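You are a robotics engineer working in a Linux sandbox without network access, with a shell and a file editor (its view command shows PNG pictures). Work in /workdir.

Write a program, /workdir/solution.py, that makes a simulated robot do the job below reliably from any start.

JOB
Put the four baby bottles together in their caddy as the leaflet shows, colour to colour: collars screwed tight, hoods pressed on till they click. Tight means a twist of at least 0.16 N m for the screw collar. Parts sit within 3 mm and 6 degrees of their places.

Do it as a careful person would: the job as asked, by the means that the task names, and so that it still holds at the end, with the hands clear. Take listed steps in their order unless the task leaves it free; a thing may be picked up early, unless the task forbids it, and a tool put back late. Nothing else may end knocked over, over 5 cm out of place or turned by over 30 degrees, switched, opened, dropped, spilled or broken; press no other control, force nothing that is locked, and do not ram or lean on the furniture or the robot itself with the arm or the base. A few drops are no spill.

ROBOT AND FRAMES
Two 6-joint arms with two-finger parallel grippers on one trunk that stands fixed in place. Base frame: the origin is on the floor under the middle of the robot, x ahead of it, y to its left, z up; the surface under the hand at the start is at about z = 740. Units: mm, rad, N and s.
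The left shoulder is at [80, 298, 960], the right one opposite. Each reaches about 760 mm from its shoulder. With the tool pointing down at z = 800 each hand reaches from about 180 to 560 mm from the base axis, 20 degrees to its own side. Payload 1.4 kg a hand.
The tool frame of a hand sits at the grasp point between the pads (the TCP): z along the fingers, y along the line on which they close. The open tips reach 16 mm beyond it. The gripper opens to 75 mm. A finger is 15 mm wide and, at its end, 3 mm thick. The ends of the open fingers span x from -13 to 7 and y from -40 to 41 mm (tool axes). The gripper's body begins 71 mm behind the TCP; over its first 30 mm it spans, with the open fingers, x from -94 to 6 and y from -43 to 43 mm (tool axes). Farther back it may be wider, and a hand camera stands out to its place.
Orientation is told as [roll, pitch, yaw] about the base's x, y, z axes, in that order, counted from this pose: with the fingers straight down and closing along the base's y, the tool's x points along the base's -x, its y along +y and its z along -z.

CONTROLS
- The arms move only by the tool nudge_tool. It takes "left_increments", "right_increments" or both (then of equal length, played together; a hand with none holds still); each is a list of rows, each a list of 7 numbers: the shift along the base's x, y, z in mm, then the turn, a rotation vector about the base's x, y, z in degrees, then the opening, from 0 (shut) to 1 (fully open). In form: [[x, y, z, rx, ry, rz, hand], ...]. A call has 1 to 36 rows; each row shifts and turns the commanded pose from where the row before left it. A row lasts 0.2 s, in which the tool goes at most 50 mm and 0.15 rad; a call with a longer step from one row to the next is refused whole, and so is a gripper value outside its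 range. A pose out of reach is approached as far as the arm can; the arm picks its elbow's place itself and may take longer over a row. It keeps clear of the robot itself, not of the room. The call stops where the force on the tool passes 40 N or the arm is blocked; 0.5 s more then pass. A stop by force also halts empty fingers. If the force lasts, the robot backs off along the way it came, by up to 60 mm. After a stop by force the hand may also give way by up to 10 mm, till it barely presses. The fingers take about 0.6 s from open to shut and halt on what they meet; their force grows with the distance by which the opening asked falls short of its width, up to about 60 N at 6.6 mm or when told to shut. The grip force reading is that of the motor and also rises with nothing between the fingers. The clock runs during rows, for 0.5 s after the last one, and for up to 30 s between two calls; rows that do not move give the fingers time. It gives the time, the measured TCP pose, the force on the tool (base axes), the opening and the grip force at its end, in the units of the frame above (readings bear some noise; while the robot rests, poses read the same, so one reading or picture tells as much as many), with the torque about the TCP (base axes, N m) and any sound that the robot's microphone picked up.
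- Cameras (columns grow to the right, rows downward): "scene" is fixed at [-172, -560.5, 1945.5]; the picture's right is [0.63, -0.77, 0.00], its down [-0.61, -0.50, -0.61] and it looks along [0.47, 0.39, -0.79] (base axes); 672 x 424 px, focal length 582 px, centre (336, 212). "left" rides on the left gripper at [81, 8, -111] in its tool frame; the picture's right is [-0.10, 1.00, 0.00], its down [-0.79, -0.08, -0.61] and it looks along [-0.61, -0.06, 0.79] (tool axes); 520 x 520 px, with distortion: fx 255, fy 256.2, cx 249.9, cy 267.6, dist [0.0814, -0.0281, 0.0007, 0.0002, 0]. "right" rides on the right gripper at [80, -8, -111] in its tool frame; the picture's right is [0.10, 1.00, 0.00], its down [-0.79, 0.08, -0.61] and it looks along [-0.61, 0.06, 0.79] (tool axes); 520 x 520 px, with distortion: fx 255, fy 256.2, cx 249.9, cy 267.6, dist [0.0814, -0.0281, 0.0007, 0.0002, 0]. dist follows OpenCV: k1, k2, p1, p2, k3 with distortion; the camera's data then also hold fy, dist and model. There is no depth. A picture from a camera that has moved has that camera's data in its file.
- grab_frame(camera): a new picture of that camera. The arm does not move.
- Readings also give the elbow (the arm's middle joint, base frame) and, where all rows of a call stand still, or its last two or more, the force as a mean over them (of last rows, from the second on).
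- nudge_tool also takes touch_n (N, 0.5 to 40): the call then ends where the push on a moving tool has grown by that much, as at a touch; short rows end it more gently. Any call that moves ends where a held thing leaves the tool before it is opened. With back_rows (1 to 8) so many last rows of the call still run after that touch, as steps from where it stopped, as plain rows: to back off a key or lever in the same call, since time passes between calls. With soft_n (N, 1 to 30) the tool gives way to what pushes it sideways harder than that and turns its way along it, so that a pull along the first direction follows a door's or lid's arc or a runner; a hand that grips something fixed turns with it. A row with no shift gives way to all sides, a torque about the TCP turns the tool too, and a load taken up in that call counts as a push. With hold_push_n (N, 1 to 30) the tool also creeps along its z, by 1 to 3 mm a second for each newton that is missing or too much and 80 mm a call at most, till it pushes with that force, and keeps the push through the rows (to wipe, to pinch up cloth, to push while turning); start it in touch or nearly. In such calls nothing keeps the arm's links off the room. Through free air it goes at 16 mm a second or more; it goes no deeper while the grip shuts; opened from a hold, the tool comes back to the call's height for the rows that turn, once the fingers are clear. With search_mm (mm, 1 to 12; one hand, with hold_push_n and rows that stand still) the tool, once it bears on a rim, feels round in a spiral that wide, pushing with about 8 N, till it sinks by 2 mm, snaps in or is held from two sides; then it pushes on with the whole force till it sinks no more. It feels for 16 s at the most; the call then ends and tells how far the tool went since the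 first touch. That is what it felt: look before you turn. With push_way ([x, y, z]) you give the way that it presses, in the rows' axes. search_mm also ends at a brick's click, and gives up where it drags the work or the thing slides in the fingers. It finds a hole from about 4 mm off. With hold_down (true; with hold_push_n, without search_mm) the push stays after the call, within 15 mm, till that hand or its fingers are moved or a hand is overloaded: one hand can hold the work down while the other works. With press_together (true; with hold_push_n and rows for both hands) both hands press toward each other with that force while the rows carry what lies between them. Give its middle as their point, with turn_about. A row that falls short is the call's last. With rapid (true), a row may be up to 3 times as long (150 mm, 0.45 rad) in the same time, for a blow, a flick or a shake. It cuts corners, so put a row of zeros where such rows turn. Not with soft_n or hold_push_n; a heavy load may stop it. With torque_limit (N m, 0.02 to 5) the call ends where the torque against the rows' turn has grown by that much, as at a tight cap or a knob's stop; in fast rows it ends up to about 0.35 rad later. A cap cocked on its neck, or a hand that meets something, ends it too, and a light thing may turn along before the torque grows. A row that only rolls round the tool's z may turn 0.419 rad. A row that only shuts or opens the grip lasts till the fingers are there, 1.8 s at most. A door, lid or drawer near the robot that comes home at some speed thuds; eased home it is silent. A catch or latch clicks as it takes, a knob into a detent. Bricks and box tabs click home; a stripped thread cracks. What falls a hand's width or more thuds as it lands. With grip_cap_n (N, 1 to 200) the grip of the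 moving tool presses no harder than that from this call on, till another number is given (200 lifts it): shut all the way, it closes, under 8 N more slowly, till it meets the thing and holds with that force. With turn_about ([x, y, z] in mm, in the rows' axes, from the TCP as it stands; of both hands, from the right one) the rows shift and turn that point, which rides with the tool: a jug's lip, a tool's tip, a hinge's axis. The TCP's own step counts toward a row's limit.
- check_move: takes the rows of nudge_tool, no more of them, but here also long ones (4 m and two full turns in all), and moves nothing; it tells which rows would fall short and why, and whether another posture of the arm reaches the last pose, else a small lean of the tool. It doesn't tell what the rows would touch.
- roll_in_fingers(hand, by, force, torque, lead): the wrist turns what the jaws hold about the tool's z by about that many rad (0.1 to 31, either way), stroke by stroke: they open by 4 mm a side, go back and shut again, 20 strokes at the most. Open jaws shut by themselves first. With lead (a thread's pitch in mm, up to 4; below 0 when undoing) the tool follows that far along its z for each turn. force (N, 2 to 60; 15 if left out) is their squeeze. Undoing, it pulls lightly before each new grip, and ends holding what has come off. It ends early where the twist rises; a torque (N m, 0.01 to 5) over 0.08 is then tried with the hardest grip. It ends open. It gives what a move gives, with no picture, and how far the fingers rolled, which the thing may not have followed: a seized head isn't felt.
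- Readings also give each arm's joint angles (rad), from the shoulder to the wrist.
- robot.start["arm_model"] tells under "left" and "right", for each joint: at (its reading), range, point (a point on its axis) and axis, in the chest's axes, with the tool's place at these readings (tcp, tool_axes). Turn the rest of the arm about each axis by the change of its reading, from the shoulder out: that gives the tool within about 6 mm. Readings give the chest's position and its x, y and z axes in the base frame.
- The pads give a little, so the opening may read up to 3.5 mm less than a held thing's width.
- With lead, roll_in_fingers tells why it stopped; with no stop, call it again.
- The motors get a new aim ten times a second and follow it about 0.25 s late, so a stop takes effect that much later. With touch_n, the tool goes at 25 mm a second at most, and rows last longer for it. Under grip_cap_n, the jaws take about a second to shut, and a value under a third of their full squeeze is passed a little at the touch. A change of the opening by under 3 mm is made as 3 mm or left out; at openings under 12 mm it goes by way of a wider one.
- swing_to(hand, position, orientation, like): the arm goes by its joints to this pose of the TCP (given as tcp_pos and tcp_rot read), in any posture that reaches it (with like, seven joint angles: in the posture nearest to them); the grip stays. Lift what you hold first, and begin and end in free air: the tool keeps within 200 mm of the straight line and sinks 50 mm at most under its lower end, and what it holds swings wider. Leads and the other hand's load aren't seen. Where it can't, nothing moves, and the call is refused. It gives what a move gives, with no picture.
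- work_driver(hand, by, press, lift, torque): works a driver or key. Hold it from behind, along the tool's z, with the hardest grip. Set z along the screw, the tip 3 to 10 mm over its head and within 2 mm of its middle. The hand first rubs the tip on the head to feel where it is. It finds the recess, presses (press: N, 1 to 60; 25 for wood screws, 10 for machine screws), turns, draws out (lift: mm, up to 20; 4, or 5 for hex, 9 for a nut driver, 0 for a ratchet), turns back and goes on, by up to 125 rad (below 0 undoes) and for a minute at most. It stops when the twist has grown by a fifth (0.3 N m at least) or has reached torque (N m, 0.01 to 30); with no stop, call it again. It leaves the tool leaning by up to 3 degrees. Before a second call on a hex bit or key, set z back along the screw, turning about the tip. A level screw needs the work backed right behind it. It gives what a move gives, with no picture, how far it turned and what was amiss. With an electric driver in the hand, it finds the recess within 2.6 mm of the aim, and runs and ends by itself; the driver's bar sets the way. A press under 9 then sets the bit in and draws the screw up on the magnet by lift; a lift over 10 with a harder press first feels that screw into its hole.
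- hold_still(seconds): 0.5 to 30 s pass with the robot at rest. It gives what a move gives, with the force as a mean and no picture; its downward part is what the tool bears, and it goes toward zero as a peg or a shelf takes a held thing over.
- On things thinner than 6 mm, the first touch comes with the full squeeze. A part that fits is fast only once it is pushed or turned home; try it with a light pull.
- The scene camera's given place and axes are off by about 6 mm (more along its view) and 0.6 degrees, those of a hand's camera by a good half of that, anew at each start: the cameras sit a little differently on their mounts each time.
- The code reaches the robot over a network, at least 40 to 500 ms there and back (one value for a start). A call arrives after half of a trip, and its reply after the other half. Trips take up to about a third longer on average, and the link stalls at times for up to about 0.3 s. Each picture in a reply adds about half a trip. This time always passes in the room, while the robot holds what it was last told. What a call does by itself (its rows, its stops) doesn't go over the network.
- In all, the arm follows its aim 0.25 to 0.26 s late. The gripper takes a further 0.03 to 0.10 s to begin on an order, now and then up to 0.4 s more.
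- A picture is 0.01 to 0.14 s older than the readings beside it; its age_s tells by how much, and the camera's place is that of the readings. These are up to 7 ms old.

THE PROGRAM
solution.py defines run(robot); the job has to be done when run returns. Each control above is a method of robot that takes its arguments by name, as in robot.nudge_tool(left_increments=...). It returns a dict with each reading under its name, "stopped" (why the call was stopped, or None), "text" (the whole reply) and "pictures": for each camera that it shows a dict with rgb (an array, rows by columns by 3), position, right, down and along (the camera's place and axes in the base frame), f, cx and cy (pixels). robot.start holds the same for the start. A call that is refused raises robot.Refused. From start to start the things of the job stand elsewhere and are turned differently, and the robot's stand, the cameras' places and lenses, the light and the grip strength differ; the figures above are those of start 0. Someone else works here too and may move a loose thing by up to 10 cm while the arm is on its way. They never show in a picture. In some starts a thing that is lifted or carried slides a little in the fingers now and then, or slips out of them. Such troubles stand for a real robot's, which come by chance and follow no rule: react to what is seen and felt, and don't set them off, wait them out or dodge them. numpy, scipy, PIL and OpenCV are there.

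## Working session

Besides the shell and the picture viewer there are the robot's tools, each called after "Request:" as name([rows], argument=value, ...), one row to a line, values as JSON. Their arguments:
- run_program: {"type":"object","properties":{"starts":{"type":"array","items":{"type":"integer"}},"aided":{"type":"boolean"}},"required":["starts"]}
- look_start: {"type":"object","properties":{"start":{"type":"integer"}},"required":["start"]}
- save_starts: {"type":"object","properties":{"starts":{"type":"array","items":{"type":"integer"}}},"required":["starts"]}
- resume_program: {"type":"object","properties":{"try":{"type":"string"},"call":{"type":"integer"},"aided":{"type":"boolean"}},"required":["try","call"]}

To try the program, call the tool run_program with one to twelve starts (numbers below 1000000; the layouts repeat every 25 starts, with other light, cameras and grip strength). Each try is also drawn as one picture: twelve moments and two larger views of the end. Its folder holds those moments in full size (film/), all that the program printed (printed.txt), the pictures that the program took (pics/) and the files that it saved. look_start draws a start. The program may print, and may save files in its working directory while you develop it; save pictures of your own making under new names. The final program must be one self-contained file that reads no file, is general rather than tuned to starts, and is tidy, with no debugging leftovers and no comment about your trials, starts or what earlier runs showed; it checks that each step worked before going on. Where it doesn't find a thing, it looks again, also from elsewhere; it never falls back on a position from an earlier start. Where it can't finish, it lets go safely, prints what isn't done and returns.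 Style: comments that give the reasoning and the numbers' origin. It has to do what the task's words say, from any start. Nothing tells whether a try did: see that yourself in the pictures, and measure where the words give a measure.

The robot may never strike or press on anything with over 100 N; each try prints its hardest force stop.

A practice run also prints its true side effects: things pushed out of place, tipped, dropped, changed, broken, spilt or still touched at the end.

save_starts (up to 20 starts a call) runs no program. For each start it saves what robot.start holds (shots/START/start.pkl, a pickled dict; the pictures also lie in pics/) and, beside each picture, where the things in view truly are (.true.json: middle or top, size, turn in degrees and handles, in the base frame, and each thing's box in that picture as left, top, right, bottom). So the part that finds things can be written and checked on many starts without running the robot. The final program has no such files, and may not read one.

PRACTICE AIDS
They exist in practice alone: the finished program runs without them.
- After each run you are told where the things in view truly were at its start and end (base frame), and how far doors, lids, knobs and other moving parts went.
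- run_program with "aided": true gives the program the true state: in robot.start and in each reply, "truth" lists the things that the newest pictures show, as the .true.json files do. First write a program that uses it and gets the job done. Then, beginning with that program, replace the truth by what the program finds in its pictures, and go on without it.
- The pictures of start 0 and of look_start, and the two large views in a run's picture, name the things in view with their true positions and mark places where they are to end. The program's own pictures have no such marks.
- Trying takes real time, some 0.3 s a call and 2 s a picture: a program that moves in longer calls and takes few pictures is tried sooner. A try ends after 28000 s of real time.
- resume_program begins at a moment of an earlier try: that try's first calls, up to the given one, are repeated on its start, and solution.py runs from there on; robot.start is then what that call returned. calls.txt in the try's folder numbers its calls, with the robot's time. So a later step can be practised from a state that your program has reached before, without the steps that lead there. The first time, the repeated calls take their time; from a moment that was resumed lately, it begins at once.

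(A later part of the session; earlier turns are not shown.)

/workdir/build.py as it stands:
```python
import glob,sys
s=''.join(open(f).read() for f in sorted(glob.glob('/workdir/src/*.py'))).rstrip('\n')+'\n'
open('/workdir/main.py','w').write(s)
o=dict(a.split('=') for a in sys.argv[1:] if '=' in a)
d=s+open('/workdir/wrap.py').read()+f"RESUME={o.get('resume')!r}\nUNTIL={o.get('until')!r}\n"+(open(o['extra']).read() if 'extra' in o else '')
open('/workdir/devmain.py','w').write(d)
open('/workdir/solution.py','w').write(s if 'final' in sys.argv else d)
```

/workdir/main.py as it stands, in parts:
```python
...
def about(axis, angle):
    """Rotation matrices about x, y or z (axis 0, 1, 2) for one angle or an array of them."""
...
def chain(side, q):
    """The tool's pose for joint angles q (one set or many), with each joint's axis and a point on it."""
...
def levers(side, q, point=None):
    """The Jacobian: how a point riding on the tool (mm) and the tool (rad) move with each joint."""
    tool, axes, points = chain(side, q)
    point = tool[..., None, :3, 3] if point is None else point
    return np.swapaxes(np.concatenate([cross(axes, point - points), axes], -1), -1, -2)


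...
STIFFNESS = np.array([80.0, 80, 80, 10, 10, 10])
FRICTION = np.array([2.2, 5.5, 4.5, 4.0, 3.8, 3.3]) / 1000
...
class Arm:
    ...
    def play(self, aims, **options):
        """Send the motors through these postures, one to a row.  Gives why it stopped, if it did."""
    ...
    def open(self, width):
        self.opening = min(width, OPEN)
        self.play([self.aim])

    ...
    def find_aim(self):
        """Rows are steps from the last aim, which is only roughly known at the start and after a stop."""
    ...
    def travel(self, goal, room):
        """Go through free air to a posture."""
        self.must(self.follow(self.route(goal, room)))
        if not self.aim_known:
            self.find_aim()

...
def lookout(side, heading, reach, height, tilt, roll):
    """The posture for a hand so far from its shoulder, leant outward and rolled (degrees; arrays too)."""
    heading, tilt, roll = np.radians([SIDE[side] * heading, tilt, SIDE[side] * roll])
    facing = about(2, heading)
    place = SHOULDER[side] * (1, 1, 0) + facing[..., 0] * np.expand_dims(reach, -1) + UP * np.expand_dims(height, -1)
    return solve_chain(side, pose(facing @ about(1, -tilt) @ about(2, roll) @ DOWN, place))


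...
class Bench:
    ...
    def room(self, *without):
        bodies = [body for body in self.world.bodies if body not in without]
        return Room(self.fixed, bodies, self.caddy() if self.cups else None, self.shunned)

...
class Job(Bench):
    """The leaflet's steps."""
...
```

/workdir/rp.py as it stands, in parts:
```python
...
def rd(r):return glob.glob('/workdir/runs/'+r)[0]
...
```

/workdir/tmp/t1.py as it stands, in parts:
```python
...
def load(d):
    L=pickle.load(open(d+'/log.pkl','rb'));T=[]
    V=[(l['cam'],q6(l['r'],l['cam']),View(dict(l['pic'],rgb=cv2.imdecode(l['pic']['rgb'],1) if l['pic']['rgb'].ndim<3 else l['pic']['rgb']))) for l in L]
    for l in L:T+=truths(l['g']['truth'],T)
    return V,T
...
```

```bash
cd /workdir; cat > tmp/u7.py <<'E'
from rp import *
O=pickle.load(open(rd(sys.argv[1])+'/out.pkl','rb'))
np.set_printoptions(precision=1,suppress=True,linewidth=220,formatter={'float':lambda x:f'{x:5.1f}'})
for i,a in enumerate(O):
    A=chain('right',a[1])[0];Q=chain('right',a[2])[0]
    J=levers('right',a[2]);J[:3]/=1000
    tau=J.T@a[4]
    print(a[0],'T-A',a[3][:3]-A[:3,3],'lag',1000*(a[1]-a[2]),'F',a[4][:3],'tau/K',-1000*tau/STIFFNESS)
E
./py tmp/u7.py 031_start12 | awk 'NR<=45 || NR>=66'
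```

```text
(0, 's') T-A [  0.4   0.6   0.4] lag [  0.0  -0.0  -0.0   0.0   0.0  -0.0] F [ -1.6   1.0   0.0] tau/K [ -0.5  -0.5  -4.9 -42.1  -2.1   2.0]
(0, 'z1') T-A [  0.4   0.6   0.4] lag [  0.0  -0.0  -0.0   0.0   0.0  -0.0] F [ -0.7   0.7  -0.1] tau/K [ -1.6  -0.9  -2.9 -22.2   6.0  -1.8]
(0, 'z1') T-A [  0.4   0.6   0.4] lag [  0.0  -0.0   1.0   0.0   0.0  -0.0] F [ -1.3   0.2  -0.7] tau/K [  3.1  -4.7  -5.9 -31.7 -11.2   2.2]
(0, 'z1') T-A [  0.5   0.6   0.4] lag [  0.0  -0.0   1.0   0.0   0.0  -0.0] F [ -1.3   0.0  -0.1] tau/K [  3.9  -0.6  -3.0 -23.4 -11.5   4.2]
(0, 'z1') T-A [  0.5   0.6   0.4] lag [  0.0  -0.0   1.0   0.0   0.0  -0.0] F [ -0.9   0.5   0.5] tau/K [  0.1   2.8  -0.8 -20.5  -0.1   0.0]
(0, 'z1') T-A [  0.5   0.6   0.4] lag [  0.0  -0.0   1.0   0.0   0.0  -0.0] F [ -1.1   1.7   0.7] tau/K [ -5.5   3.0  -2.8 -42.8  14.6  -5.9]
(0, 'z1') T-A [  0.5   0.6   0.4] lag [  0.0  -0.0   1.0   0.0   0.0  -0.0] F [ -0.7   0.7  -0.3] tau/K [ -1.5  -2.2  -3.7 -23.6   1.0  -1.0]
(0, 'z1') T-A [  0.5   0.6   0.4] lag [  0.0  -0.0   1.0   0.0   0.0  -0.0] F [ -1.1   0.7  -0.6] tau/K [ -0.6  -4.1  -5.7 -32.3  -0.8   2.5]
(0, 'z1') T-A [  0.5   0.6   0.4] lag [  0.0  -0.0   1.0   0.0   0.0  -0.0] F [ -0.9   1.3  -0.4] tau/K [ -4.2  -2.8  -5.1 -33.3  10.5  -2.7]
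(0, 'z1') T-A [  0.5   0.6   0.4] lag [  0.0  -0.0   1.0   0.0   0.0  -0.0] F [ -0.9   0.1  -0.5] tau/K [  2.0  -3.5  -4.2 -22.4  -6.7   4.0]
(0, 'z1') T-A [  0.5   0.6   0.4] lag [  0.0  -0.0   1.0   0.0   0.0  -0.0] F [ -0.4   0.7   0.2] tau/K [ -3.0   1.0  -1.0 -14.6   7.8   2.1]
(0, 'z4') T-A [  0.5   0.6   0.4] lag [  0.0  -0.0   1.0   0.0   0.0  -0.0] F [ -0.2   1.5   0.0] tau/K [ -7.5  -0.2  -2.4 -20.4  18.8  -4.8]
(0, 'z4') T-A [  0.5   0.6   0.4] lag [  0.0  -0.0   1.0   0.0   0.0  -0.0] F [ -0.8   0.7   0.5] tau/K [ -0.9   2.2  -1.4 -25.7   1.0  -3.2]
(0, 'z4') T-A [  0.5   0.6   0.4] lag [  0.0  -0.0   1.0   0.0   0.0  -0.0] F [ -0.8   1.7   0.4] tau/K [ -6.5   1.8  -2.7 -34.5  15.5  -6.0]
(0, 'z4') T-A [  0.6   0.6   0.4] lag [  0.0  -0.0   1.0   0.0   0.0  -0.0] F [ -1.5   0.7   0.1] tau/K [  0.8  -0.5  -4.5 -41.3   1.2   0.4]
(0, 'z4') T-A [  0.6   0.6   0.4] lag [  0.0  -0.0   1.0   0.0   0.0  -0.0] F [ -0.6   0.8  -0.1] tau/K [ -2.5  -1.3  -3.1 -24.2  11.1  -3.4]
(0, 'z4') T-A [  0.6   0.6   0.4] lag [  0.0  -0.0   1.0   0.0   0.0  -0.0] F [ -0.9   0.9  -1.6] tau/K [ -2.1 -10.4  -9.5 -37.5   5.8  -1.6]
(0, 'z4') T-A [  0.6   0.6   0.4] lag [  0.0  -0.0   1.0   0.0   0.0  -0.0] F [ -0.9   1.0  -0.1] tau/K [ -2.4  -1.0  -3.7 -29.5   7.2  -4.0]
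(0, 'z4') T-A [  0.6   0.6   0.4] lag [  0.0  -0.0   1.0   0.0   0.0  -0.0] F [ -1.1   0.1  -0.2] tau/K [  2.9  -1.8  -3.6 -25.5  -6.9   1.8]
(0, 'z4') T-A [  0.6   0.6   0.4] lag [  0.0  -0.0   1.0   0.0   0.0  -0.0] F [ -0.8   0.7   0.6] tau/K [ -1.4   2.9  -1.0 -24.5   5.0  -0.4]
(0, 'z4') T-A [  0.6   0.6   0.4] lag [  0.0  -0.0   1.0   0.0   0.0  -0.0] F [ -1.1   0.0   0.8] tau/K [  3.2   4.4   0.3 -19.0  -5.9   3.4]
(0, 't1') T-A [  0.6   0.5   0.4] lag [  0.0  -0.0   1.0   0.0   0.0   1.0] F [ -0.8   0.6   0.1] tau/K [ -1.0   0.4  -2.1 -21.3   2.8   1.3]
(0, 't1') T-A [  0.6   0.6   0.4] lag [  0.0  -0.0   1.0   0.0   0.0  -0.0] F [ -0.6   0.4  -0.9] tau/K [ -0.2  -5.6  -5.2 -19.9  -3.3   0.2]
(0, 't1') T-A [  0.4   0.5   0.6] lag [  0.0  -0.0   3.0  -2.0   0.0   1.0] F [ -2.4   1.8  -1.0] tau/K [ -2.0  -6.8 -11.3 -70.7   2.6  -2.5]
(0, 't1') T-A [  0.5   0.5   0.9] lag [  0.0  -0.0   3.0  -2.0   0.0  -0.0] F [ -2.1   0.8  -0.9] tau/K [  2.6  -6.7  -9.7 -58.5  -6.6  -1.3]
(0, 't1') T-A [  0.5   0.3   0.9] lag [  0.0  -0.0   3.0  -2.0   0.0   1.0] F [ -1.7   1.6  -0.9] tau/K [ -3.5  -6.1  -9.3 -55.4  11.9  -2.4]
(0, 't1') T-A [  0.5   0.4   0.9] lag [  0.0  -0.0   3.0  -2.0   0.0  -0.0] F [ -1.5   1.5  -0.9] tau/K [ -3.9  -6.2  -8.8 -51.2   9.3   1.8]
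(0, 't1') T-A [  0.5   0.3   0.9] lag [  0.0  -0.0   3.0  -2.0   0.0   1.0] F [  0.0   0.3   0.1] tau/K [ -1.6   0.4  -0.2  -4.1   3.9  -1.0]
(0, 't1') T-A [  0.5   0.4   0.9] lag [  0.0  -0.0   3.0  -2.0   0.0  -0.0] F [ -0.9   0.7   0.2] tau/K [ -0.9   0.3  -2.8 -29.1   3.0  -1.9]
(0, 't1') T-A [  0.4  -0.4   0.9] lag [  0.0  -0.0   3.0  -2.0   0.0   1.0] F [ -0.3   0.5   0.4] tau/K [ -1.8   2.0  -0.1 -11.7   6.4  -1.8]
(0, 't1') T-A [  0.4  -0.4   0.9] lag [  0.0  -0.0   3.0  -2.0   0.0  -0.0] F [ -0.8   0.1   0.2] tau/K [  1.8   0.7  -1.5 -18.4  -4.5   2.2]
(0, 't1') T-A [  0.6   0.0   0.9] lag [  0.0  -0.0   3.0  -2.0   0.0   1.0] F [  0.3   0.3   0.4] tau/K [ -3.1   2.2   1.6   2.5   7.3   2.3]
(0, 't1') T-A [  0.5  -0.0   0.9] lag [  0.0  -0.0   3.0  -2.0   0.0  -0.0] F [ -0.6   1.0   0.0] tau/K [ -3.3  -0.8  -3.1 -26.8   8.6  -4.3]
(0, 't4') T-A [  0.5  -0.1   0.8] lag [  0.0  -0.0   3.0  -2.0   0.0   1.0] F [ -0.5   0.5  -0.4] tau/K [ -0.9  -3.1  -3.7 -20.8   3.0  -2.9]
(0, 't4') T-A [  0.5  -0.0   0.8] lag [  0.0  -0.0   3.0  -2.0   0.0  -0.0] F [ -0.1   0.1   0.6] tau/K [ -0.6   3.4   1.7  -1.7   1.2   2.8]
(0, 't4') T-A [  0.5  -0.1   0.8] lag [  0.0  -0.0   3.0  -2.0   0.0   1.0] F [  0.0   0.8   0.2] tau/K [ -4.3   0.3  -1.1 -14.7  11.6  -3.1]
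(0, 't4') T-A [  0.5  -0.0   0.8] lag [  0.0  -0.0   3.0  -2.0   0.0  -0.0] F [  0.0  -0.2   0.9] tau/K [  1.2   5.6   3.7   7.1  -4.8   0.4]
(0, 't4') T-A [  0.5  -0.1   0.8] lag [  0.0  -0.0   3.0  -2.0   0.0   1.0] F [  0.6  -0.8  -0.5] tau/K [  2.7  -2.3   1.0  21.9  -6.3  -0.5]
(0, 't4') T-A [  0.5  -0.0   0.7] lag [  0.0  -0.0   3.0  -2.0   0.0  -0.0] F [ -0.3  -0.1  -0.1] tau/K [  2.2  -1.2  -1.4  -9.1  -5.8  -4.7]
(0, 't4') T-A [  0.4   0.0   0.8] lag [  0.0  -0.0   3.0  -3.0   0.0   1.0] F [ -0.8   0.6  -0.4] tau/K [ -1.1  -2.7  -4.1 -24.4  -0.7   3.7]
(0, 't4') T-A [  0.4   0.1   0.8] lag [  0.0  -0.0   3.0  -3.0   0.0  -0.0] F [ -0.6   0.6  -0.7] tau/K [ -1.8  -4.7  -4.9 -23.2   7.6   0.8]
(0, 't4') T-A [  0.4  -0.1   0.8] lag [  0.0  -0.0   3.0  -3.0   0.0   1.0] F [ -1.7  -0.3  -0.4] tau/K [  6.8  -2.6  -4.7 -30.2 -19.6   6.4]
(0, 't4') T-A [ -0.5   0.7  -1.4] lag [  0.0  -0.0  -6.0   2.0   0.0  -0.0] F [ -0.3   0.3  -0.8] tau/K [ -0.3  -4.8  -3.9 -11.7   0.4  -3.2]
(0, 't4') T-A [ -0.4   0.6  -1.4] lag [  0.0  -0.0  -6.0   2.0   0.0   1.0] F [ -0.4   1.1   0.0] tau/K [ -4.7  -0.4  -2.5 -21.5  10.4  -2.6]
(0, 't4') T-A [ -0.4   0.7  -1.4] lag [  0.0  -0.0  -6.0   2.0   0.0  -0.0] F [  0.5   0.0  -0.4] tau/K [ -1.2  -2.1  -0.1   9.9   1.5  -3.3]
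(1, 'z4') T-A [  0.0   0.2  -0.2] lag [ -0.0   2.0  -2.0   3.0   0.0  -0.0] F [ -0.4   0.2  -0.3] tau/K [  0.0  -1.6  -2.4 -10.3  -1.1   1.2]
(1, 't1') T-A [ -0.0   0.2  -0.2] lag [ -0.0   2.0  -2.0   3.0   0.0   1.0] F [  0.2   0.1  -0.3] tau/K [ -0.9  -1.2  -0.3   4.5   2.8  -0.8]
(1, 't1') T-A [  0.0   0.2  -0.2] lag [ -0.0   2.0  -2.0   3.0   0.0  -0.0] F [  0.9  -0.4   0.3] tau/K [ -0.5   2.2   4.5  25.7   0.5  -0.2]
(1, 't1') T-A [ -0.0   0.2  -0.2] lag [ -0.0   2.0  -2.0   3.0   0.0   1.0] F [  0.3  -0.5   0.0] tau/K [  1.5   0.4   1.9  13.7  -3.0  -0.1]
(1, 't1') T-A [  0.0   0.2  -0.2] lag [ -0.0   2.0  -2.0   3.0   0.0  -0.0] F [ -0.3   0.4  -0.6] tau/K [ -1.1  -2.8  -3.2  -8.9   5.8  -0.3]
(1, 't1') T-A [ -0.0   0.2  -0.2] lag [ -0.0   2.0  -2.0   3.0   0.0   1.0] F [  0.2  -0.5   0.0] tau/K [  2.2   0.3   1.5  11.1  -3.5  -2.9]
(1, 't1') T-A [  0.1   0.2  -0.2] lag [ -0.0   2.0  -2.0   3.0   0.0  -0.0] F [ -0.6  -0.2   0.4] tau/K [  2.6   1.4  -0.5 -12.6  -8.3   0.1]
(1, 't1') T-A [  0.1   0.2  -0.2] lag [ -0.0   2.0  -2.0   3.0   0.0   1.0] F [ -0.3   0.0  -0.3] tau/K [  0.6  -1.5  -1.7  -5.5   0.4   1.2]
(1, 't1') T-A [ -0.5  -0.2  -0.2] lag [  2.0   2.0  -2.0   1.0   0.0   2.0] F [  0.3  -0.2   0.1] tau/K [  0.6   0.7   1.6   9.3  -1.9  -3.7]
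(1, 't1') T-A [ -0.7  -0.6  -0.2] lag [  2.0   2.0  -2.0   1.0   0.0   3.0] F [  1.6  -0.7   1.4] tau/K [ -1.0   7.4  10.1  41.4   4.0  -1.0]
(1, 't1') T-A [ -0.5  -0.2  -0.2] lag [ -0.0   2.0  -2.0   1.0   0.0   2.0] F [  1.2  -0.1   0.1] tau/K [ -2.2   1.1   4.0  26.8  11.6  -5.8]
(1, 't1') T-A [ -0.5  -0.2  -0.2] lag [ -0.0   2.0  -2.0   1.0   0.0   3.0] F [  1.1  -0.2   0.9] tau/K [ -1.6   4.6   6.2  24.0   6.2  -3.7]
(1, 't1') T-A [ -0.4   0.0  -0.2] lag [ -0.0   2.0  -2.0   1.0   0.0   2.0] F [  1.2  -0.3   0.6] tau/K [ -1.8   3.1   5.6  26.2   4.3  -0.2]
(1, 't4') T-A [ -0.4  -0.0  -0.3] lag [ -0.0   2.0  -2.0   1.0   0.0   3.0] F [  0.4   0.6   0.6] tau/K [ -3.8   2.7   1.8  -0.4  12.6  -1.2]
(1, 't4') T-A [ -0.4   0.0  -0.3] lag [ -0.0   2.0  -4.0   1.0   0.0   2.0] F [  1.3  -0.5   0.4] tau/K [ -1.3   2.8   6.1  35.3   2.7   1.2]
(1, 't4') T-A [ -0.5  -0.0  -0.3] lag [ -0.0   2.0  -4.0   1.0   0.0   3.0] F [  0.2  -0.5   1.1] tau/K [  1.9   4.7   4.1   4.2  -8.0  -0.1]
(1, 't4') T-A [ -0.5   0.0  -0.3] lag [ -0.0   2.0  -4.0   1.0   0.0   2.0] F [  1.3  -0.6  -0.8] tau/K [ -0.3  -3.1   2.3  34.2   3.4  -3.8]
(1, 't4') T-A [ -0.5  -0.0  -0.3] lag [ -0.0   2.0  -4.0   1.0   0.0   3.0] F [ -0.3  -1.1   0.7] tau/K [  5.3   3.6   3.2   7.6 -17.7   5.8]
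(1, 't4') T-A [ -0.5   0.0  -0.3] lag [ -0.0   2.0  -4.0   1.0   0.0   2.0] F [  0.8  -1.4  -0.2] tau/K [  3.9  -0.4   3.9  32.2 -12.1   4.4]
(1, 't4') T-A [ -0.5  -0.0  -0.3] lag [ -0.0   2.0  -4.0   1.0   0.0   3.0] F [  0.4  -0.8  -0.2] tau/K [  2.4  -0.3   2.2  20.3 -11.6   2.7]
(1, 't4') T-A [ -0.5   0.0  -0.3] lag [ -0.0   2.0  -4.0   1.0   0.0   2.0] F [  0.1   0.3   0.3] tau/K [ -1.4   1.3   0.6  -2.5   4.5  -2.3]
(1, 't4') T-A [ -0.1   0.6  -0.3] lag [ -2.0   2.0  -4.0   1.0   0.0   3.0] F [  0.4   0.2  -0.3] tau/K [ -1.5  -1.7  -0.5   3.2  10.9  -5.4]
(1, 't4') T-A [ -0.3   0.2  -0.3] lag [ -0.0   2.0  -4.0   1.0   0.0   2.0] F [  0.5  -0.8   0.4] tau/K [  2.2   2.5   4.2  21.5  -7.8   2.0]
(1, 't4') T-A [ -0.3   0.2  -0.3] lag [ -0.0   2.0  -4.0   1.0   0.0   3.0] F [  1.0  -0.1   0.6] tau/K [ -2.2   3.0   4.7  19.9   6.9  -0.8]
(1, 't4') T-A [ -0.4   0.2  -0.3] lag [ -0.0   2.0  -4.0   1.0   0.0   2.0] F [ -0.1  -0.4  -0.5] tau/K [  2.2  -2.3  -1.1   3.2  -3.3  -0.8]
```

```bash
cd /workdir; cat > tmp/u8.py <<'E'
from rp import *
O=[o for o in pickle.load(open(rd('030_start12')+'/out.pkl','rb')) if o[0]!='h']
np.set_printoptions(precision=1,suppress=True,linewidth=220,formatter={'float':lambda x:f'{x:5.1f}'})
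R=about(2,np.radians(30))
for p,a in zip(O,O[1:]):
    if a[0] not in (1,4):continue
    J=levers('right',a[2])
    dq=a[2]-p[2];da=a[1]-p[1]
    lag=a[1]-a[2]
    r1=lag-FRICTION*np.sign(dq)
    pred=np.clip(p[2],a[1]-FRICTION,a[1]+FRICTION)
    print(a[0],'da',1000*da[:4],'dq',1000*dq[:4],'res(dq sign)',R@(J@r1)[:3],1000*(J@r1)[3:],'pred',R@(J@(pred-a[2]))[:3])
E
./py tmp/u8.py; head -c 600 runs/029_start12/a.txt; wc -l runs/02[89]*/a.txt
```

```text
1 da [  1.5  -1.6   7.7   1.3] dq [  2.0   0.0   5.0   5.0] res(dq sign) [  2.3  -1.7   1.1] [ -6.5  -8.0  -7.9] pred [  1.6  -1.5   0.7]
1 da [ 14.1  13.0 -16.1 -16.4] dq [  9.0   7.0 -14.0 -12.0] res(dq sign) [ -0.1  -0.2  -1.2] [ -7.1   4.8   4.4] pred [ -0.1   0.3  -1.2]
1 da [-43.5 -14.0  -6.5   6.4] dq [-39.0  -4.0   5.0  -9.0] res(dq sign) [  0.8   2.0   3.6] [  2.5  -5.4   1.5] pred [ -0.7   2.0   1.1]
1 da [ 32.8  15.1  13.4  25.2] dq [ 27.0   2.0   2.0  30.0] res(dq sign) [  1.2   1.4  -0.2] [ -3.4  -1.1   2.0] pred [  0.7   1.7  -0.8]
1 da [  5.9 -11.4  -7.4 -27.5] dq [  8.0   2.0  -5.0 -21.0] res(dq sign) [ -0.1   0.9   4.3] [ -2.7  -7.5  -6.3] pred [ -0.5   0.9   0.2]
1 da [-23.0  -3.6   7.0  17.6] dq [-15.0   0.0  -5.0  16.0] res(dq sign) [ -1.3  -1.1   0.1] [ -1.1   0.2  -1.2] pred [  0.4  -1.1   0.1]
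1 da [  4.3   1.0  11.3  11.4] dq [  0.0   0.0   8.0   7.0] res(dq sign) [ -1.2  -0.2   1.1] [ -1.5   0.0  -1.2] pred [ -1.4  -0.2  -1.5]
1 da [ 24.0  10.9  -6.2 -21.7] dq [ 19.0   3.0   0.0 -16.0] res(dq sign) [ -1.5   1.2   0.4] [ -0.2   2.8   5.3] pred [ -0.5   1.2   0.7]
1 da [  5.5   6.4   1.1 -10.7] dq [  7.0   7.0   2.0 -11.0] res(dq sign) [ -0.3   0.3   2.2] [ -3.3  -2.1  -1.5] pred [ -0.3   0.3   2.2]
1 da [-37.1 -11.0   0.9  22.9] dq [-30.0  -2.0   2.0  18.0] res(dq sign) [  0.7  -0.6   1.7] [ -2.7  -5.0  -3.7] pred [  0.7  -0.6   1.7]
1 da [ 10.2 -18.8  15.7 -14.3] dq [  5.0 -10.0   9.0  -5.0] res(dq sign) [ -0.1  -0.3   4.0] [ -5.1  -7.6   0.8] pred [ -0.1  -0.3   4.0]
1 da [ 24.2  29.9 -13.3 -20.5] dq [ 28.0   2.0  19.0 -37.0] res(dq sign) [  2.6  -2.3   4.7] [ -5.5  -6.1  -0.5] pred [  1.2  -2.3   2.9]
1 da [ -7.0 -23.3  14.3  10.6] dq [ -5.0 -13.0  14.0   2.0] res(dq sign) [  2.4  -1.3   4.2] [ -5.5  -4.3   0.5] pred [  0.3  -1.3   1.6]
1 da [-11.5  31.4 -19.6   8.2] dq [-16.0  14.0 -23.0  17.0] res(dq sign) [  1.2   2.2  -2.2] [  6.0   0.8   2.1] pred [  1.2   1.8  -2.2]
1 da [-15.9 -16.5   4.7  23.1] dq [-14.0   2.0  -2.0  26.0] res(dq sign) [  1.3   0.2   4.8] [ -6.7  -8.7   2.6] pred [  1.0   0.2   2.5]
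1 da [ 11.9  11.3 -12.2 -24.4] dq [  6.0   5.0  -8.0 -31.0] res(dq sign) [ -1.6   1.5   2.5] [  4.6   4.1  -0.9] pred [ -1.6   1.5   2.5]
1 da [  5.4 -25.9 -10.9  -8.0] dq [ 10.0 -15.0 -11.0  -5.0] res(dq sign) [ -1.0  -0.7   2.5] [  3.7   1.4  -1.2] pred [  0.9  -0.7   2.9]
1 da [ -3.9  -5.9  26.6   1.5] dq [ -5.0  -9.0  28.0  -2.0] res(dq sign) [  0.4   1.5   3.9] [ -0.9  -0.4   1.2] pred [  2.4   1.5   4.3]
1 da [-25.0  17.5 -17.5  16.7] dq [-25.0   0.0  -5.0  12.0] res(dq sign) [  1.5   1.8  -0.7] [  4.0   2.8  -0.1] pred [  1.8   1.8   1.9]
1 da [ 35.3 -13.7  24.0   7.4] dq [ 30.0  -2.0  14.0   9.0] res(dq sign) [  2.0   1.8   2.0] [ -2.3  -1.4   4.0] pred [  0.3   1.8   2.7]
4 da [  1.1  19.2 -16.1 -25.8] dq [  4.0  16.0 -32.0 -11.0] res(dq sign) [ -1.8   0.5  -1.2] [  3.2   7.3  -0.2] pred [ -1.8   0.5  -1.2]
4 da [-26.5  -7.0  -7.7   4.8] dq [-21.0   2.0 -13.0   7.0] res(dq sign) [ -0.1  -0.2   2.0] [ -4.0  -4.7  -3.4] pred [ -0.3  -0.2  -1.1]
4 da [ 21.4  12.8   6.7  24.9] dq [ 17.0   1.0  13.0  18.0] res(dq sign) [  1.2  -0.1   0.5] [ -2.4  -1.9   0.2] pred [  1.2  -0.1   0.5]
4 da [-32.7  -1.1   4.2  -7.4] dq [-30.0   4.0  -3.0   2.0] res(dq sign) [  0.1   1.4  -1.3] [  1.9  -2.5  -1.3] pred [ -0.1   1.4   0.0]
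4 da [ 32.2 -19.1 -26.9  -6.4] dq [ 30.0   3.0 -44.0   7.0] res(dq sign) [  0.4   0.0   4.9] [ -8.8 -17.4   2.5] pred [ -1.9   0.0  -0.7]
4 da [ -7.3   5.3  12.6  -4.8] dq [ -5.0  -7.0  28.0 -16.0] res(dq sign) [  0.2   1.0  -0.1] [ -0.4  -1.3   6.6] pred [  0.2   1.0  -0.1]
4 da [  7.1  -2.3  -4.0 -22.7] dq [  5.0  -5.0   0.0 -25.0] res(dq sign) [ -0.5  -0.6  -1.6] [  0.4   4.7   0.6] pred [ -0.1  -0.6  -1.1]
4 da [-10.0  -1.6  36.0  28.2] dq [ -7.0  -3.0  42.0  20.0] res(dq sign) [  1.7   0.4   0.7] [ -2.5  -3.9   1.3] pred [  1.8   0.4   1.0]
4 da [ 26.1  13.8  -9.0   1.2] dq [ 21.0   5.0 -10.0   5.0] res(dq sign) [  0.5   0.1  -1.0] [ -4.0   1.5   1.0] pred [  0.5   0.1  -1.0]
4 da [-12.4 -12.8 -30.5  11.8] dq [ -7.0   7.0 -33.0  12.0] res(dq sign) [  0.8   0.1   7.9] [ -9.4 -15.5  -2.2] pred [  0.3   0.1   2.6]
4 da [ -9.8 -10.7  25.0 -14.8] dq [ -9.0 -16.0  22.0 -14.0] res(dq sign) [ -0.3  -0.3   1.4] [ -1.0  -0.1  -3.7] pred [ -0.3  -0.3   1.4]
4 da [ -3.3  29.2  -3.1  -3.3] dq [ -3.0  12.0   5.0  -7.0] res(dq sign) [  0.4  -0.7   0.7] [ -1.5   2.3  -4.1] pred [ -0.7  -0.7  -0.8]
4 da [ 18.8 -17.3  -7.6  25.4] dq [ 12.0   0.0 -17.0  25.0] res(dq sign) [ -1.4   0.6   1.3] [ -1.5   1.1   1.6] pred [ -1.7   0.6  -1.3]
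4 da [-18.7   7.6  -4.6 -27.1] dq [-12.0  -3.0  -3.0 -18.0] res(dq sign) [ -1.5  -0.5  -6.0] [  5.5  12.6  -1.5] pred [ -0.5  -0.2  -2.3]
4 da [ 15.3 -12.8   9.9  -8.2] dq [  9.0  -2.0   3.0  -5.0] res(dq sign) [  0.2   0.5  -0.0] [ -2.0  -1.5  -0.2] pred [  0.2   0.5  -0.0]
4 da [ -8.0  33.4 -11.4  22.5] dq [ -4.0  16.0  -2.0  14.0] res(dq sign) [ -0.2   0.7  -3.1] [  0.8   4.5   6.8] pred [  0.3   0.9  -2.5]
4 da [ -1.7 -34.5  -1.0  29.8] dq [  0.0 -19.0   2.0  26.0] res(dq sign) [  1.8  -0.9   2.4] [ -3.5  -7.6  -2.0] pred [  0.5   0.1   0.7]
4 da [ -7.7  14.9   4.4 -20.5] dq [ -5.0   3.0  -2.0 -10.0] res(dq sign) [ -1.1  -1.3  -2.4] [  2.5   4.9  -2.5] pred [  0.2  -1.3  -0.8]
4 da [  2.1 -20.2  -2.4 -34.0] dq [ -2.0  -3.0  -5.0 -35.0] res(dq sign) [ -1.6   0.7  -0.2] [  1.4   2.4  -0.4] pred [ -0.5   0.7   1.3]
4 da [ -9.4  -2.1 -12.8   6.1] dq [ -9.0  -4.0 -23.0  10.0] res(dq sign) [ -1.0   0.8  -3.6] [  2.6   2.0   2.1] pred [ -1.8   0.8  -3.8]
(335, 'right', 32, [-0.15589, 0.89792, 1.16584, 0.87095, 1.57328, -0.00984], [-0.155, 0.899, 1.134, 0.894, 1.574, -0.01], [0.00447, 0.00128, 0.00361, -0.00418, 0.00227, 0.00632], False, False, [-0.15589, 0.89792, 1.14934, 0.88805, 1.57328, -0.00984])
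(337, 'right', 3, [-0.16055, 0.94569, 1.19286, 0.79838, 1.57328, -0.01928], [-0.157, 0.939, 1.178, 0.812, 1.574, -0.012], [0.00258, -0.00344, 0.01785, -0.0131, 0.00276, 0.00064], False, False, [-0.15858, 0.92975, 1.18263, 0.82367, 1.57328, -0.01708])
(339, 'right', 4, [-0.16364, 1.01119, 1.18159, 0.73631, 1.57328, -0.02132], [-0.164, 1.018, 1.157,206 runs/029_start12/a.txt
```

```bash
cd /workdir; cat > tmp/x1.py <<'E'
def work(s):
    arm=s.arms['right'];out=[]
    q6=lambda r:np.delete(np.array(r['right_joint angles']),2)
    def rec(tag):
        r=P.last;out.append((tag,arm.aim.copy(),q6(r),np.r_[r['right_tcp_pos'],r['right_tcp_rot']],np.r_[r['right_force'],r['right_moment']],r['clock']))
    arm.travel(lookout('right',30,490,920,20,0),s.room());arm.find_aim();q0=arm.aim
    d=np.array([.02,.025,-.04,.03,.02,.02])
    pats={'1':[1],'4':[.25,.5,.75,1],'12':np.arange(1,13)/12,'4z':[.25,.5,.75,1,1,1,1],'4t':[.25,.5,.75,.994,.996,.998,1],'ease':[.3,.55,.75,.87,.94,.975,.992,1]}
    for name,p in pats.items():
        for i in range(20):
            a=arm.aim;g=q0+d*(i%2==0)
            arm.play([a+x*(g-a) for x in p]);rec((name,i%2))
    pickle.dump(out,open('out.pkl','wb'))
Job.work=work
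E
python3 build.py extra=tmp/x1.py
cat > tmp/u7.py <<'E'
from rp import *
O=pickle.load(open(rd(sys.argv[1])+'/out.pkl','rb'))
np.set_printoptions(precision=1,suppress=True,linewidth=220,formatter={'float':lambda x:f'{x:5.1f}'})
R=about(2,np.radians(30))
for tag in dict.fromkeys(a[0] for a in O):
    X=[a for a in O if a[0]==tag]
    e=np.array([R@(a[3][:3]-chain('right',a[1])[0][:3,3]) for a in X]);lag=np.array([1000*(a[1]-a[2]) for a in X])
    print(str(tag).ljust(12),'mean',e.mean(0),'sd',e.std(0),'lag',lag.mean(0),'sd',lag.std(0),'r',e[:,0])
E
```

```text
(no output)
```

Request:
run_program(starts=[12], aided=true)

```text
start 12: the program ran to its end; ended at 269 s after 123 calls; force stops 0; side effects: none; picture: runs/032_start12/film.png
truly, at the start (base frame, mm): bottle caddy middle [482.0, -90.0, 756.0], turned -90.0 degrees; baby bottle middle [360.0, -39.0, 790.0], turned -79.0 degrees; vent tube middle [544.0, -555.0, 753.0], turned -76.0 degrees; teat middle [272.0, -315.0, 760.0], turned -85.0 degrees; baby bottle middle [355.0, 74.0, 790.0], turned -128.0 degrees; vent tube middle [456.0, -559.0, 753.0], turned -66.0 degrees; teat middle [541.0, -379.0, 760.0], turned 64.0 degrees; baby bottle middle [674.0, 293.0, 790.0], turned 121.0 degrees; vent tube middle [341.0, -315.0, 753.0], turned 74.0 degrees; teat middle [398.0, -237.0, 760.0], turned 39.0 degrees; baby bottle middle [402.0, 231.0, 790.0], turned 36.0 degrees; vent tube middle [267.0, -540.0, 753.0], turned -174.0 degrees; teat middle [593.0, -269.0, 760.0], turned 96.0 degrees; screw collar middle [253.0, -389.0, 749.0], turned -17.0 degrees; bottle hood middle [292.0, 360.0, 764.0], turned -180.0 degrees; screw collar middle [261.0, -33.0, 749.0], turned 122.0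 degrees
truly, at the end (base frame, mm): bottle caddy middle [482.0, -90.0, 756.0], turned -90.0 degrees; baby bottle middle [360.0, -39.0, 790.0], turned -79.0 degrees; vent tube middle [544.0, -555.0, 753.0], turned -76.0 degrees; teat middle [272.0, -315.0, 760.0], turned -85.0 degrees; baby bottle middle [355.0, 74.0, 790.0], turned -128.0 degrees; vent tube middle [456.0, -559.0, 753.0], turned -66.0 degrees; teat middle [541.0, -379.0, 760.0], turned 64.0 degrees; baby bottle middle [674.0, 293.0, 790.0], turned 121.0 degrees; vent tube middle [341.0, -315.0, 753.0], turned 74.0 degrees; teat middle [398.0, -237.0, 760.0], turned 39.0 degrees; baby bottle middle [402.0, 231.0, 790.0], turned 36.0 degrees; vent tube middle [267.0, -540.0, 753.0], turned -174.0 degrees; teat middle [593.0, -269.0, 760.0], turned 96.0 degrees; screw collar middle [253.0, -389.0, 749.0], turned -17.0 degrees; bottle hood middle [292.0, 360.0, 764.0], turned -180.0 degrees; screw collar middle [261.0, -33.0, 749.0], turned 122.0 degrees
Not done on the teal bottle: bottle, vent, teat, collar, hood.
Not done on the pink bottle: bottle, vent, teat, collar, hood.
Not done on the yellow bottle: bottle, vent, teat, collar, hood.
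Not done on the purple bottle: bottle, vent, teat, collar, hood.
END calls 123 clock 269 real 74 wait 73
```

```bash
cd /workdir; ./py tmp/u7.py 032_start12
```

```text
('1', 0)     mean [ -0.2  -1.4   2.3] sd [  0.4   0.6   1.1] lag [  3.8   7.9  -5.4   2.7   2.7   1.1] sd [  0.9   3.3   6.9   5.2   1.4   1.4] r [  0.2  -0.6  -0.3  -0.1  -0.4  -0.1  -0.8  -0.4   0.5   0.1]
('1', 1)     mean [ -0.3   1.5  -3.2] sd [  0.4   0.9   0.7] lag [ -3.9  -8.4   3.5  -3.4  -3.1  -2.2] sd [  1.6   2.4   5.4   3.9   2.2   3.1] r [  0.1   0.2   0.1  -0.3  -0.4  -0.7  -0.5  -0.8   0.0  -1.2]
('4', 0)     mean [ -0.4  -0.4   1.7] sd [  0.4   0.6   0.3] lag [  2.0   8.5  -8.6   5.2   3.9   2.9] sd [  1.3   2.8   5.4   2.7   1.4   2.4] r [ -0.7   0.3  -0.0   0.1  -0.8  -0.0  -1.0  -0.1  -0.7  -0.5]
('4', 1)     mean [ -0.6   0.9  -3.6] sd [  0.3   0.4   0.9] lag [ -2.8  -8.0   0.2  -1.4  -4.2  -4.3] sd [  0.9   2.3   5.2   4.2   1.4   2.1] r [ -0.9  -0.4  -0.6  -0.6  -0.9  -0.5   0.1  -1.0  -0.6  -0.8]
('12', 0)    mean [  0.0  -0.6   1.9] sd [  0.6   0.3   0.7] lag [  3.0   6.1  -3.4   2.4   3.4   2.1] sd [  0.8   5.0   8.5   5.2   2.6   2.4] r [  0.1   1.2  -0.3  -1.0   0.1   0.4   0.4  -0.3  -0.4  -0.1]
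('12', 1)    mean [ -0.6   0.6  -3.6] sd [  0.5   0.5   0.7] lag [ -2.6 -10.4   5.3  -5.9  -5.2  -5.2] sd [  0.5   2.1   5.1   3.0   1.7   2.1] r [ -0.8  -0.2   0.6  -0.9  -0.7  -0.8  -1.0  -0.6  -0.5  -1.1]
('4z', 0)    mean [ -0.3  -0.4   1.3] sd [  0.4   0.6   0.9] lag [  2.1   8.3  -9.8   7.1   4.5   4.6] sd [  1.1   2.1   5.1   3.6   1.7   3.0] r [ -0.7   0.4  -0.4  -0.6   0.4   0.0  -0.2  -0.5  -1.1  -0.1]
('4z', 1)    mean [ -0.4   0.7  -3.8] sd [  0.4   0.6   0.9] lag [ -2.3 -10.4   4.7  -5.0  -4.4  -6.3] sd [  1.4   3.3   7.3   5.2   1.2   1.4] r [ -1.1   0.2  -0.6  -0.6  -0.2  -0.5  -0.0  -0.0  -0.7  -0.3]
('4t', 0)    mean [ -0.1  -0.1   2.1] sd [  0.4   0.7   0.5] lag [  1.9   8.5  -8.0   5.7   5.2   4.4] sd [  1.4   4.2   6.8   4.7   2.4   2.5] r [ -0.9   0.6  -0.2   0.0  -0.5  -0.4   0.2  -0.4   0.5  -0.2]
('4t', 1)    mean [ -0.6   1.5  -3.4] sd [  0.7   0.5   0.9] lag [ -3.5  -7.5  -0.2  -0.9  -4.6  -7.1] sd [  1.4   3.5   7.3   4.0   1.6   3.0] r [ -0.7  -0.6  -0.2  -0.9  -1.2  -1.7   0.9   0.4  -1.1  -0.8]
('ease', 0)  mean [  0.0  -0.1   1.5] sd [  0.5   0.5   0.4] lag [  1.9   5.9  -5.0   4.0   4.4   2.0] sd [  1.1   3.5   5.8   3.7   2.5   2.3] r [  0.6  -0.1   1.1  -0.1   0.2  -0.8   0.2   0.1  -0.1  -0.7]
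('ease', 1)  mean [ -0.3   0.9  -3.1] sd [  0.5   0.6   0.8] lag [ -2.8  -9.8   5.9  -4.8  -5.6  -7.1] sd [  1.2   3.2   4.8   3.7   0.9   2.1] r [  0.3  -0.9   0.0  -0.2  -0.4  -0.9  -0.2   0.1  -1.2  -0.1]
```

```bash
cd /workdir; cat > tmp/x1.py <<'E'
def work(s):
    arm=s.arms['right'];out=[];rng=np.random.default_rng(0)
    q6=lambda r:np.delete(np.array(r['right_joint angles']),2)
    def rec(tag):
        r=P.last;out.append((tag,arm.aim.copy(),q6(r),np.r_[r['right_tcp_pos'],r['right_tcp_rot']],np.r_[r['right_force'],r['right_moment']],r['clock']))
    F=np.array([2.7,7.5,-4.5,4,-4.2,4])/1000
    pats={'none':[],'P1':[2.2,-1.9,1.6,-1.3,1,-.7],'P2':np.repeat([1.8,-1.4,1.05,-.7],2),'P3':np.repeat([1.6,-1.1],2),'P4':np.repeat([2,-1.7,1.4,-1.15,.9,-.7],2)}
    for k,(reach,tilt) in enumerate(((490,20),(330,0))):
      arm.travel(lookout('right',30,reach,920,tilt,0),s.room());arm.find_aim();q0=arm.aim
      for name,p in pats.items():
        for i in range(12):
            a=arm.aim;g=q0+rng.normal(0,.015,6)
            arm.play([(a+g)/2,g]+[g+x*F for x in p]+[g]);rec((name,k))
    pickle.dump(out,open('out.pkl','wb'))
Job.work=work
E
python3 build.py extra=tmp/x1.py; sed -i "s/,'r',e\[:,0\]//" tmp/u7.py
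```

```text
(no output)
```

Request:
run_program(starts=[12,3], aided=true)

```text
start 12: the program ran to its end; ended at 333 s after 125 calls; force stops 0; side effects: none; picture: runs/033_start12/film.png
truly, at the start (base frame, mm): bottle caddy middle [482.0, -90.0, 756.0], turned -90.0 degrees; baby bottle middle [360.0, -39.0, 790.0], turned -79.0 degrees; vent tube middle [544.0, -555.0, 753.0], turned -76.0 degrees; teat middle [272.0, -315.0, 760.0], turned -85.0 degrees; baby bottle middle [355.0, 74.0, 790.0], turned -128.0 degrees; vent tube middle [456.0, -559.0, 753.0], turned -66.0 degrees; teat middle [541.0, -379.0, 760.0], turned 64.0 degrees; baby bottle middle [674.0, 293.0, 790.0], turned 121.0 degrees; vent tube middle [341.0, -315.0, 753.0], turned 74.0 degrees; teat middle [398.0, -237.0, 760.0], turned 39.0 degrees; baby bottle middle [402.0, 231.0, 790.0], turned 36.0 degrees; vent tube middle [267.0, -540.0, 753.0], turned -174.0 degrees; teat middle [593.0, -269.0, 760.0], turned 96.0 degrees; screw collar middle [253.0, -389.0, 749.0], turned -17.0 degrees; bottle hood middle [292.0, 360.0, 764.0], turned -180.0 degrees; screw collar middle [261.0, -33.0, 749.0], turned 122.0 degrees
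truly, at the end (base frame, mm): bottle caddy middle [482.0, -90.0, 756.0], turned -90.0 degrees; baby bottle middle [360.0, -39.0, 790.0], turned -79.0 degrees; vent tube middle [544.0, -555.0, 753.0], turned -76.0 degrees; teat middle [272.0, -315.0, 760.0], turned -85.0 degrees; baby bottle middle [355.0, 74.0, 790.0], turned -128.0 degrees; vent tube middle [456.0, -559.0, 753.0], turned -66.0 degrees; teat middle [541.0, -379.0, 760.0], turned 64.0 degrees; baby bottle middle [674.0, 293.0, 790.0], turned 121.0 degrees; vent tube middle [341.0, -315.0, 753.0], turned 74.0 degrees; teat middle [398.0, -237.0, 760.0], turned 39.0 degrees; baby bottle middle [402.0, 231.0, 790.0], turned 36.0 degrees; vent tube middle [267.0, -540.0, 753.0], turned -174.0 degrees; teat middle [593.0, -269.0, 760.0], turned 96.0 degrees; screw collar middle [253.0, -389.0, 749.0], turned -17.0 degrees; bottle hood middle [292.0, 360.0, 764.0], turned -180.0 degrees; screw collar middle [261.0, -33.0, 749.0], turned 122.0 degrees
Not done on the teal bottle: bottle, vent, teat, collar, hood.
Not done on the pink bottle: bottle, vent, teat, collar, hood.
Not done on the yellow bottle: bottle, vent, teat, collar, hood.
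Not done on the purple bottle: bottle, vent, teat, collar, hood.
END calls 125 clock 332 real 95 wait 95

start 3: the program ran to its end; ended at 318 s after 125 calls; force stops 0; side effects: none; picture: runs/033_start3/film.png
truly, at the start (base frame, mm): bottle caddy middle [544.0, -9.0, 756.0], turned -86.0 degrees; baby bottle middle [568.0, 275.0, 790.0], turned -111.0 degrees; vent tube middle [620.0, -391.0, 753.0], turned -12.0 degrees; teat middle [325.0, 63.0, 760.0], turned -92.0 degrees; baby bottle middle [394.0, 461.0, 790.0], turned 76.0 degrees; vent tube middle [450.0, -454.0, 753.0], turned 26.0 degrees; teat middle [431.0, -231.0, 760.0], turned -131.0 degrees; baby bottle middle [514.0, 396.0, 790.0], turned -178.0 degrees; vent tube middle [530.0, -312.0, 753.0], turned 89.0 degrees; teat middle [546.0, -234.0, 760.0], turned 47.0 degrees; baby bottle middle [424.0, 24.0, 790.0], turned 8.0 degrees; vent tube middle [637.0, -298.0, 753.0], turned 145.0 degrees; teat middle [537.0, -481.0, 760.0], turned -34.0 degrees; screw collar middle [299.0, -372.0, 749.0], turned -171.0 degrees; bottle hood middle [328.0, 358.0, 764.0], turned 51.0 degrees; screw collar middle [333.0, -189.0, 749.0], turned 95.0 degrees
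truly, at the end (base frame, mm): bottle caddy middle [544.0, -9.0, 756.0], turned -86.0 degrees; baby bottle middle [568.0, 275.0, 790.0], turned -111.0 degrees; vent tube middle [620.0, -391.0, 753.0], turned -12.0 degrees; teat middle [325.0, 63.0, 760.0], turned -92.0 degrees; baby bottle middle [394.0, 461.0, 790.0], turned 76.0 degrees; vent tube middle [450.0, -454.0, 753.0], turned 26.0 degrees; teat middle [431.0, -231.0, 760.0], turned -131.0 degrees; baby bottle middle [514.0, 396.0, 790.0], turned -178.0 degrees; vent tube middle [530.0, -312.0, 753.0], turned 89.0 degrees; teat middle [546.0, -234.0, 760.0], turned 47.0 degrees; baby bottle middle [424.0, 24.0, 790.0], turned 8.0 degrees; vent tube middle [637.0, -298.0, 753.0], turned 145.0 degrees; teat middle [537.0, -481.0, 760.0], turned -34.0 degrees; screw collar middle [299.0, -372.0, 749.0], turned -171.0 degrees; bottle hood middle [328.0, 358.0, 764.0], turned 51.0 degrees; screw collar middle [333.0, -189.0, 749.0], turned 95.0 degrees
Not done on the teal bottle: bottle, vent, teat, collar, hood.
Not done on the pink bottle: bottle, vent, teat, collar, hood.
Not done on the yellow bottle: bottle, vent, teat, collar, hood.
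Not done on the purple bottle: bottle, vent, teat, collar, hood.
END calls 125 clock 318 real 90 wait 89
```

```bash
cd /workdir; ./py tmp/u7.py 033_start12; ./py tmp/u7.py 033_start3
```

```text
('none', 0)  mean [ -0.4  -0.7  -0.7] sd [  1.0   1.4   3.2] lag [  1.4  -1.0  -0.6  -0.8  -0.8   0.6] sd [  2.8   6.6   8.7   7.0   3.1   3.0]
('P1', 0)    mean [  0.2   0.2   0.3] sd [  0.9   0.6   1.9] lag [ -0.8  -0.9   3.3  -2.4  -1.5  -1.0] sd [  1.3   3.1   8.8   5.3   2.3   1.5]
('P2', 0)    mean [  0.3   0.4  -1.7] sd [  0.6   0.5   1.3] lag [ -1.3  -3.4  -0.1   2.1  -1.5   1.1] sd [  1.1   3.4   7.4   5.4   1.6   2.0]
('P3', 0)    mean [ -0.4   0.5  -1.2] sd [  0.8   0.7   1.6] lag [ -1.2  -0.4  -3.9   2.0   0.1   1.8] sd [  1.9   4.9   6.5   3.5   1.9   2.4]
('P4', 0)    mean [ -0.3  -0.1  -1.1] sd [  0.7   0.5   1.5] lag [ -0.3  -1.3  -2.0   1.1  -1.4   1.1] sd [  1.0   3.7   6.5   3.9   1.0   2.1]
('none', 1)  mean [ -0.9   0.1  -1.0] sd [  1.1   0.9   2.1] lag [ -0.5   0.0  -4.9   2.3   0.1   0.5] sd [  2.8   6.4   6.8   5.6   4.2   3.7]
('P1', 1)    mean [ -0.3   0.0  -0.1] sd [  0.7   0.6   0.5] lag [ -0.2   0.7  -1.9   1.0  -0.2  -0.3] sd [  1.9   2.3   3.4   1.2   1.7   1.8]
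('P2', 1)    mean [ -0.2  -0.2  -0.8] sd [  0.5   0.5   0.7] lag [  0.3  -0.7  -1.7   1.3  -0.8   0.9] sd [  1.4   3.4   3.2   2.1   1.5   2.5]
('P3', 1)    mean [ -1.0   0.1  -0.6] sd [  0.8   0.6   0.6] lag [ -0.2   1.5  -4.6   1.3   0.0   1.0] sd [  1.6   3.6   3.5   2.1   2.3   2.7]
('P4', 1)    mean [ -0.3   0.9  -0.4] sd [  0.6   0.5   0.4] lag [ -2.9   1.3  -3.2   2.2  -0.6  -2.7] sd [  1.8   2.0   3.5   1.9   1.2   2.6]
('none', 0)  mean [ -0.2  -0.4   0.1] sd [  1.3   1.5   3.1] lag [  0.8  -1.0   2.2  -2.5   0.6   1.6] sd [  2.7   7.1   4.8   6.3   4.1   2.7]
('P1', 0)    mean [ -0.5   0.5  -1.0] sd [  0.4   0.7   1.1] lag [ -1.1  -1.5  -0.5  -0.6   0.1  -0.5] sd [  1.4   2.6   3.4   2.5   1.3   1.3]
('P2', 0)    mean [  0.0   0.4  -1.0] sd [  0.4   0.5   1.1] lag [ -1.0  -3.1   1.3  -0.8   0.4   1.4] sd [  1.4   2.6   3.5   2.7   1.6   1.5]
('P3', 0)    mean [ -0.2   0.2  -1.2] sd [  0.5   0.8   0.6] lag [ -0.7  -3.7   1.9  -2.0  -0.8   1.5] sd [  1.5   2.0   3.7   1.9   1.8   1.7]
('P4', 0)    mean [ -0.1   0.1  -1.0] sd [  0.4   0.7   1.1] lag [ -1.0  -2.7   0.8  -1.0  -1.4   2.5] sd [  2.0   2.0   4.6   4.1   2.0   1.1]
('none', 1)  mean [ -0.1   0.3  -0.6] sd [  1.2   1.0   1.9] lag [ -0.6  -1.4  -0.7   0.6   0.4  -0.1] sd [  3.8   5.3   4.2   3.7   3.7   3.8]
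('P1', 1)    mean [ -0.4  -0.1  -0.5] sd [  0.4   0.7   0.5] lag [  0.5   0.2  -2.7   1.1   0.1  -0.2] sd [  2.1   1.6   1.8   1.6   1.6   1.1]
('P2', 1)    mean [ -0.7  -0.1  -0.3] sd [  0.3   0.5   0.6] lag [ -0.0   2.6  -4.3   2.2  -1.1   0.6] sd [  1.7   2.0   1.6   1.6   1.8   1.6]
('P3', 1)    mean [ -0.8   1.4  -0.0] sd [  0.4   0.7   0.4] lag [ -4.4   3.0  -3.9   0.6  -0.5  -2.9] sd [  2.0   1.9   2.0   1.3   1.4   1.8]
('P4', 1)    mean [ -0.9   1.5   0.1] sd [  0.3   0.5   0.3] lag [ -4.1   3.2  -4.3   0.6   0.3  -2.0] sd [  1.5   1.3   2.0   1.6   1.9   2.0]
```

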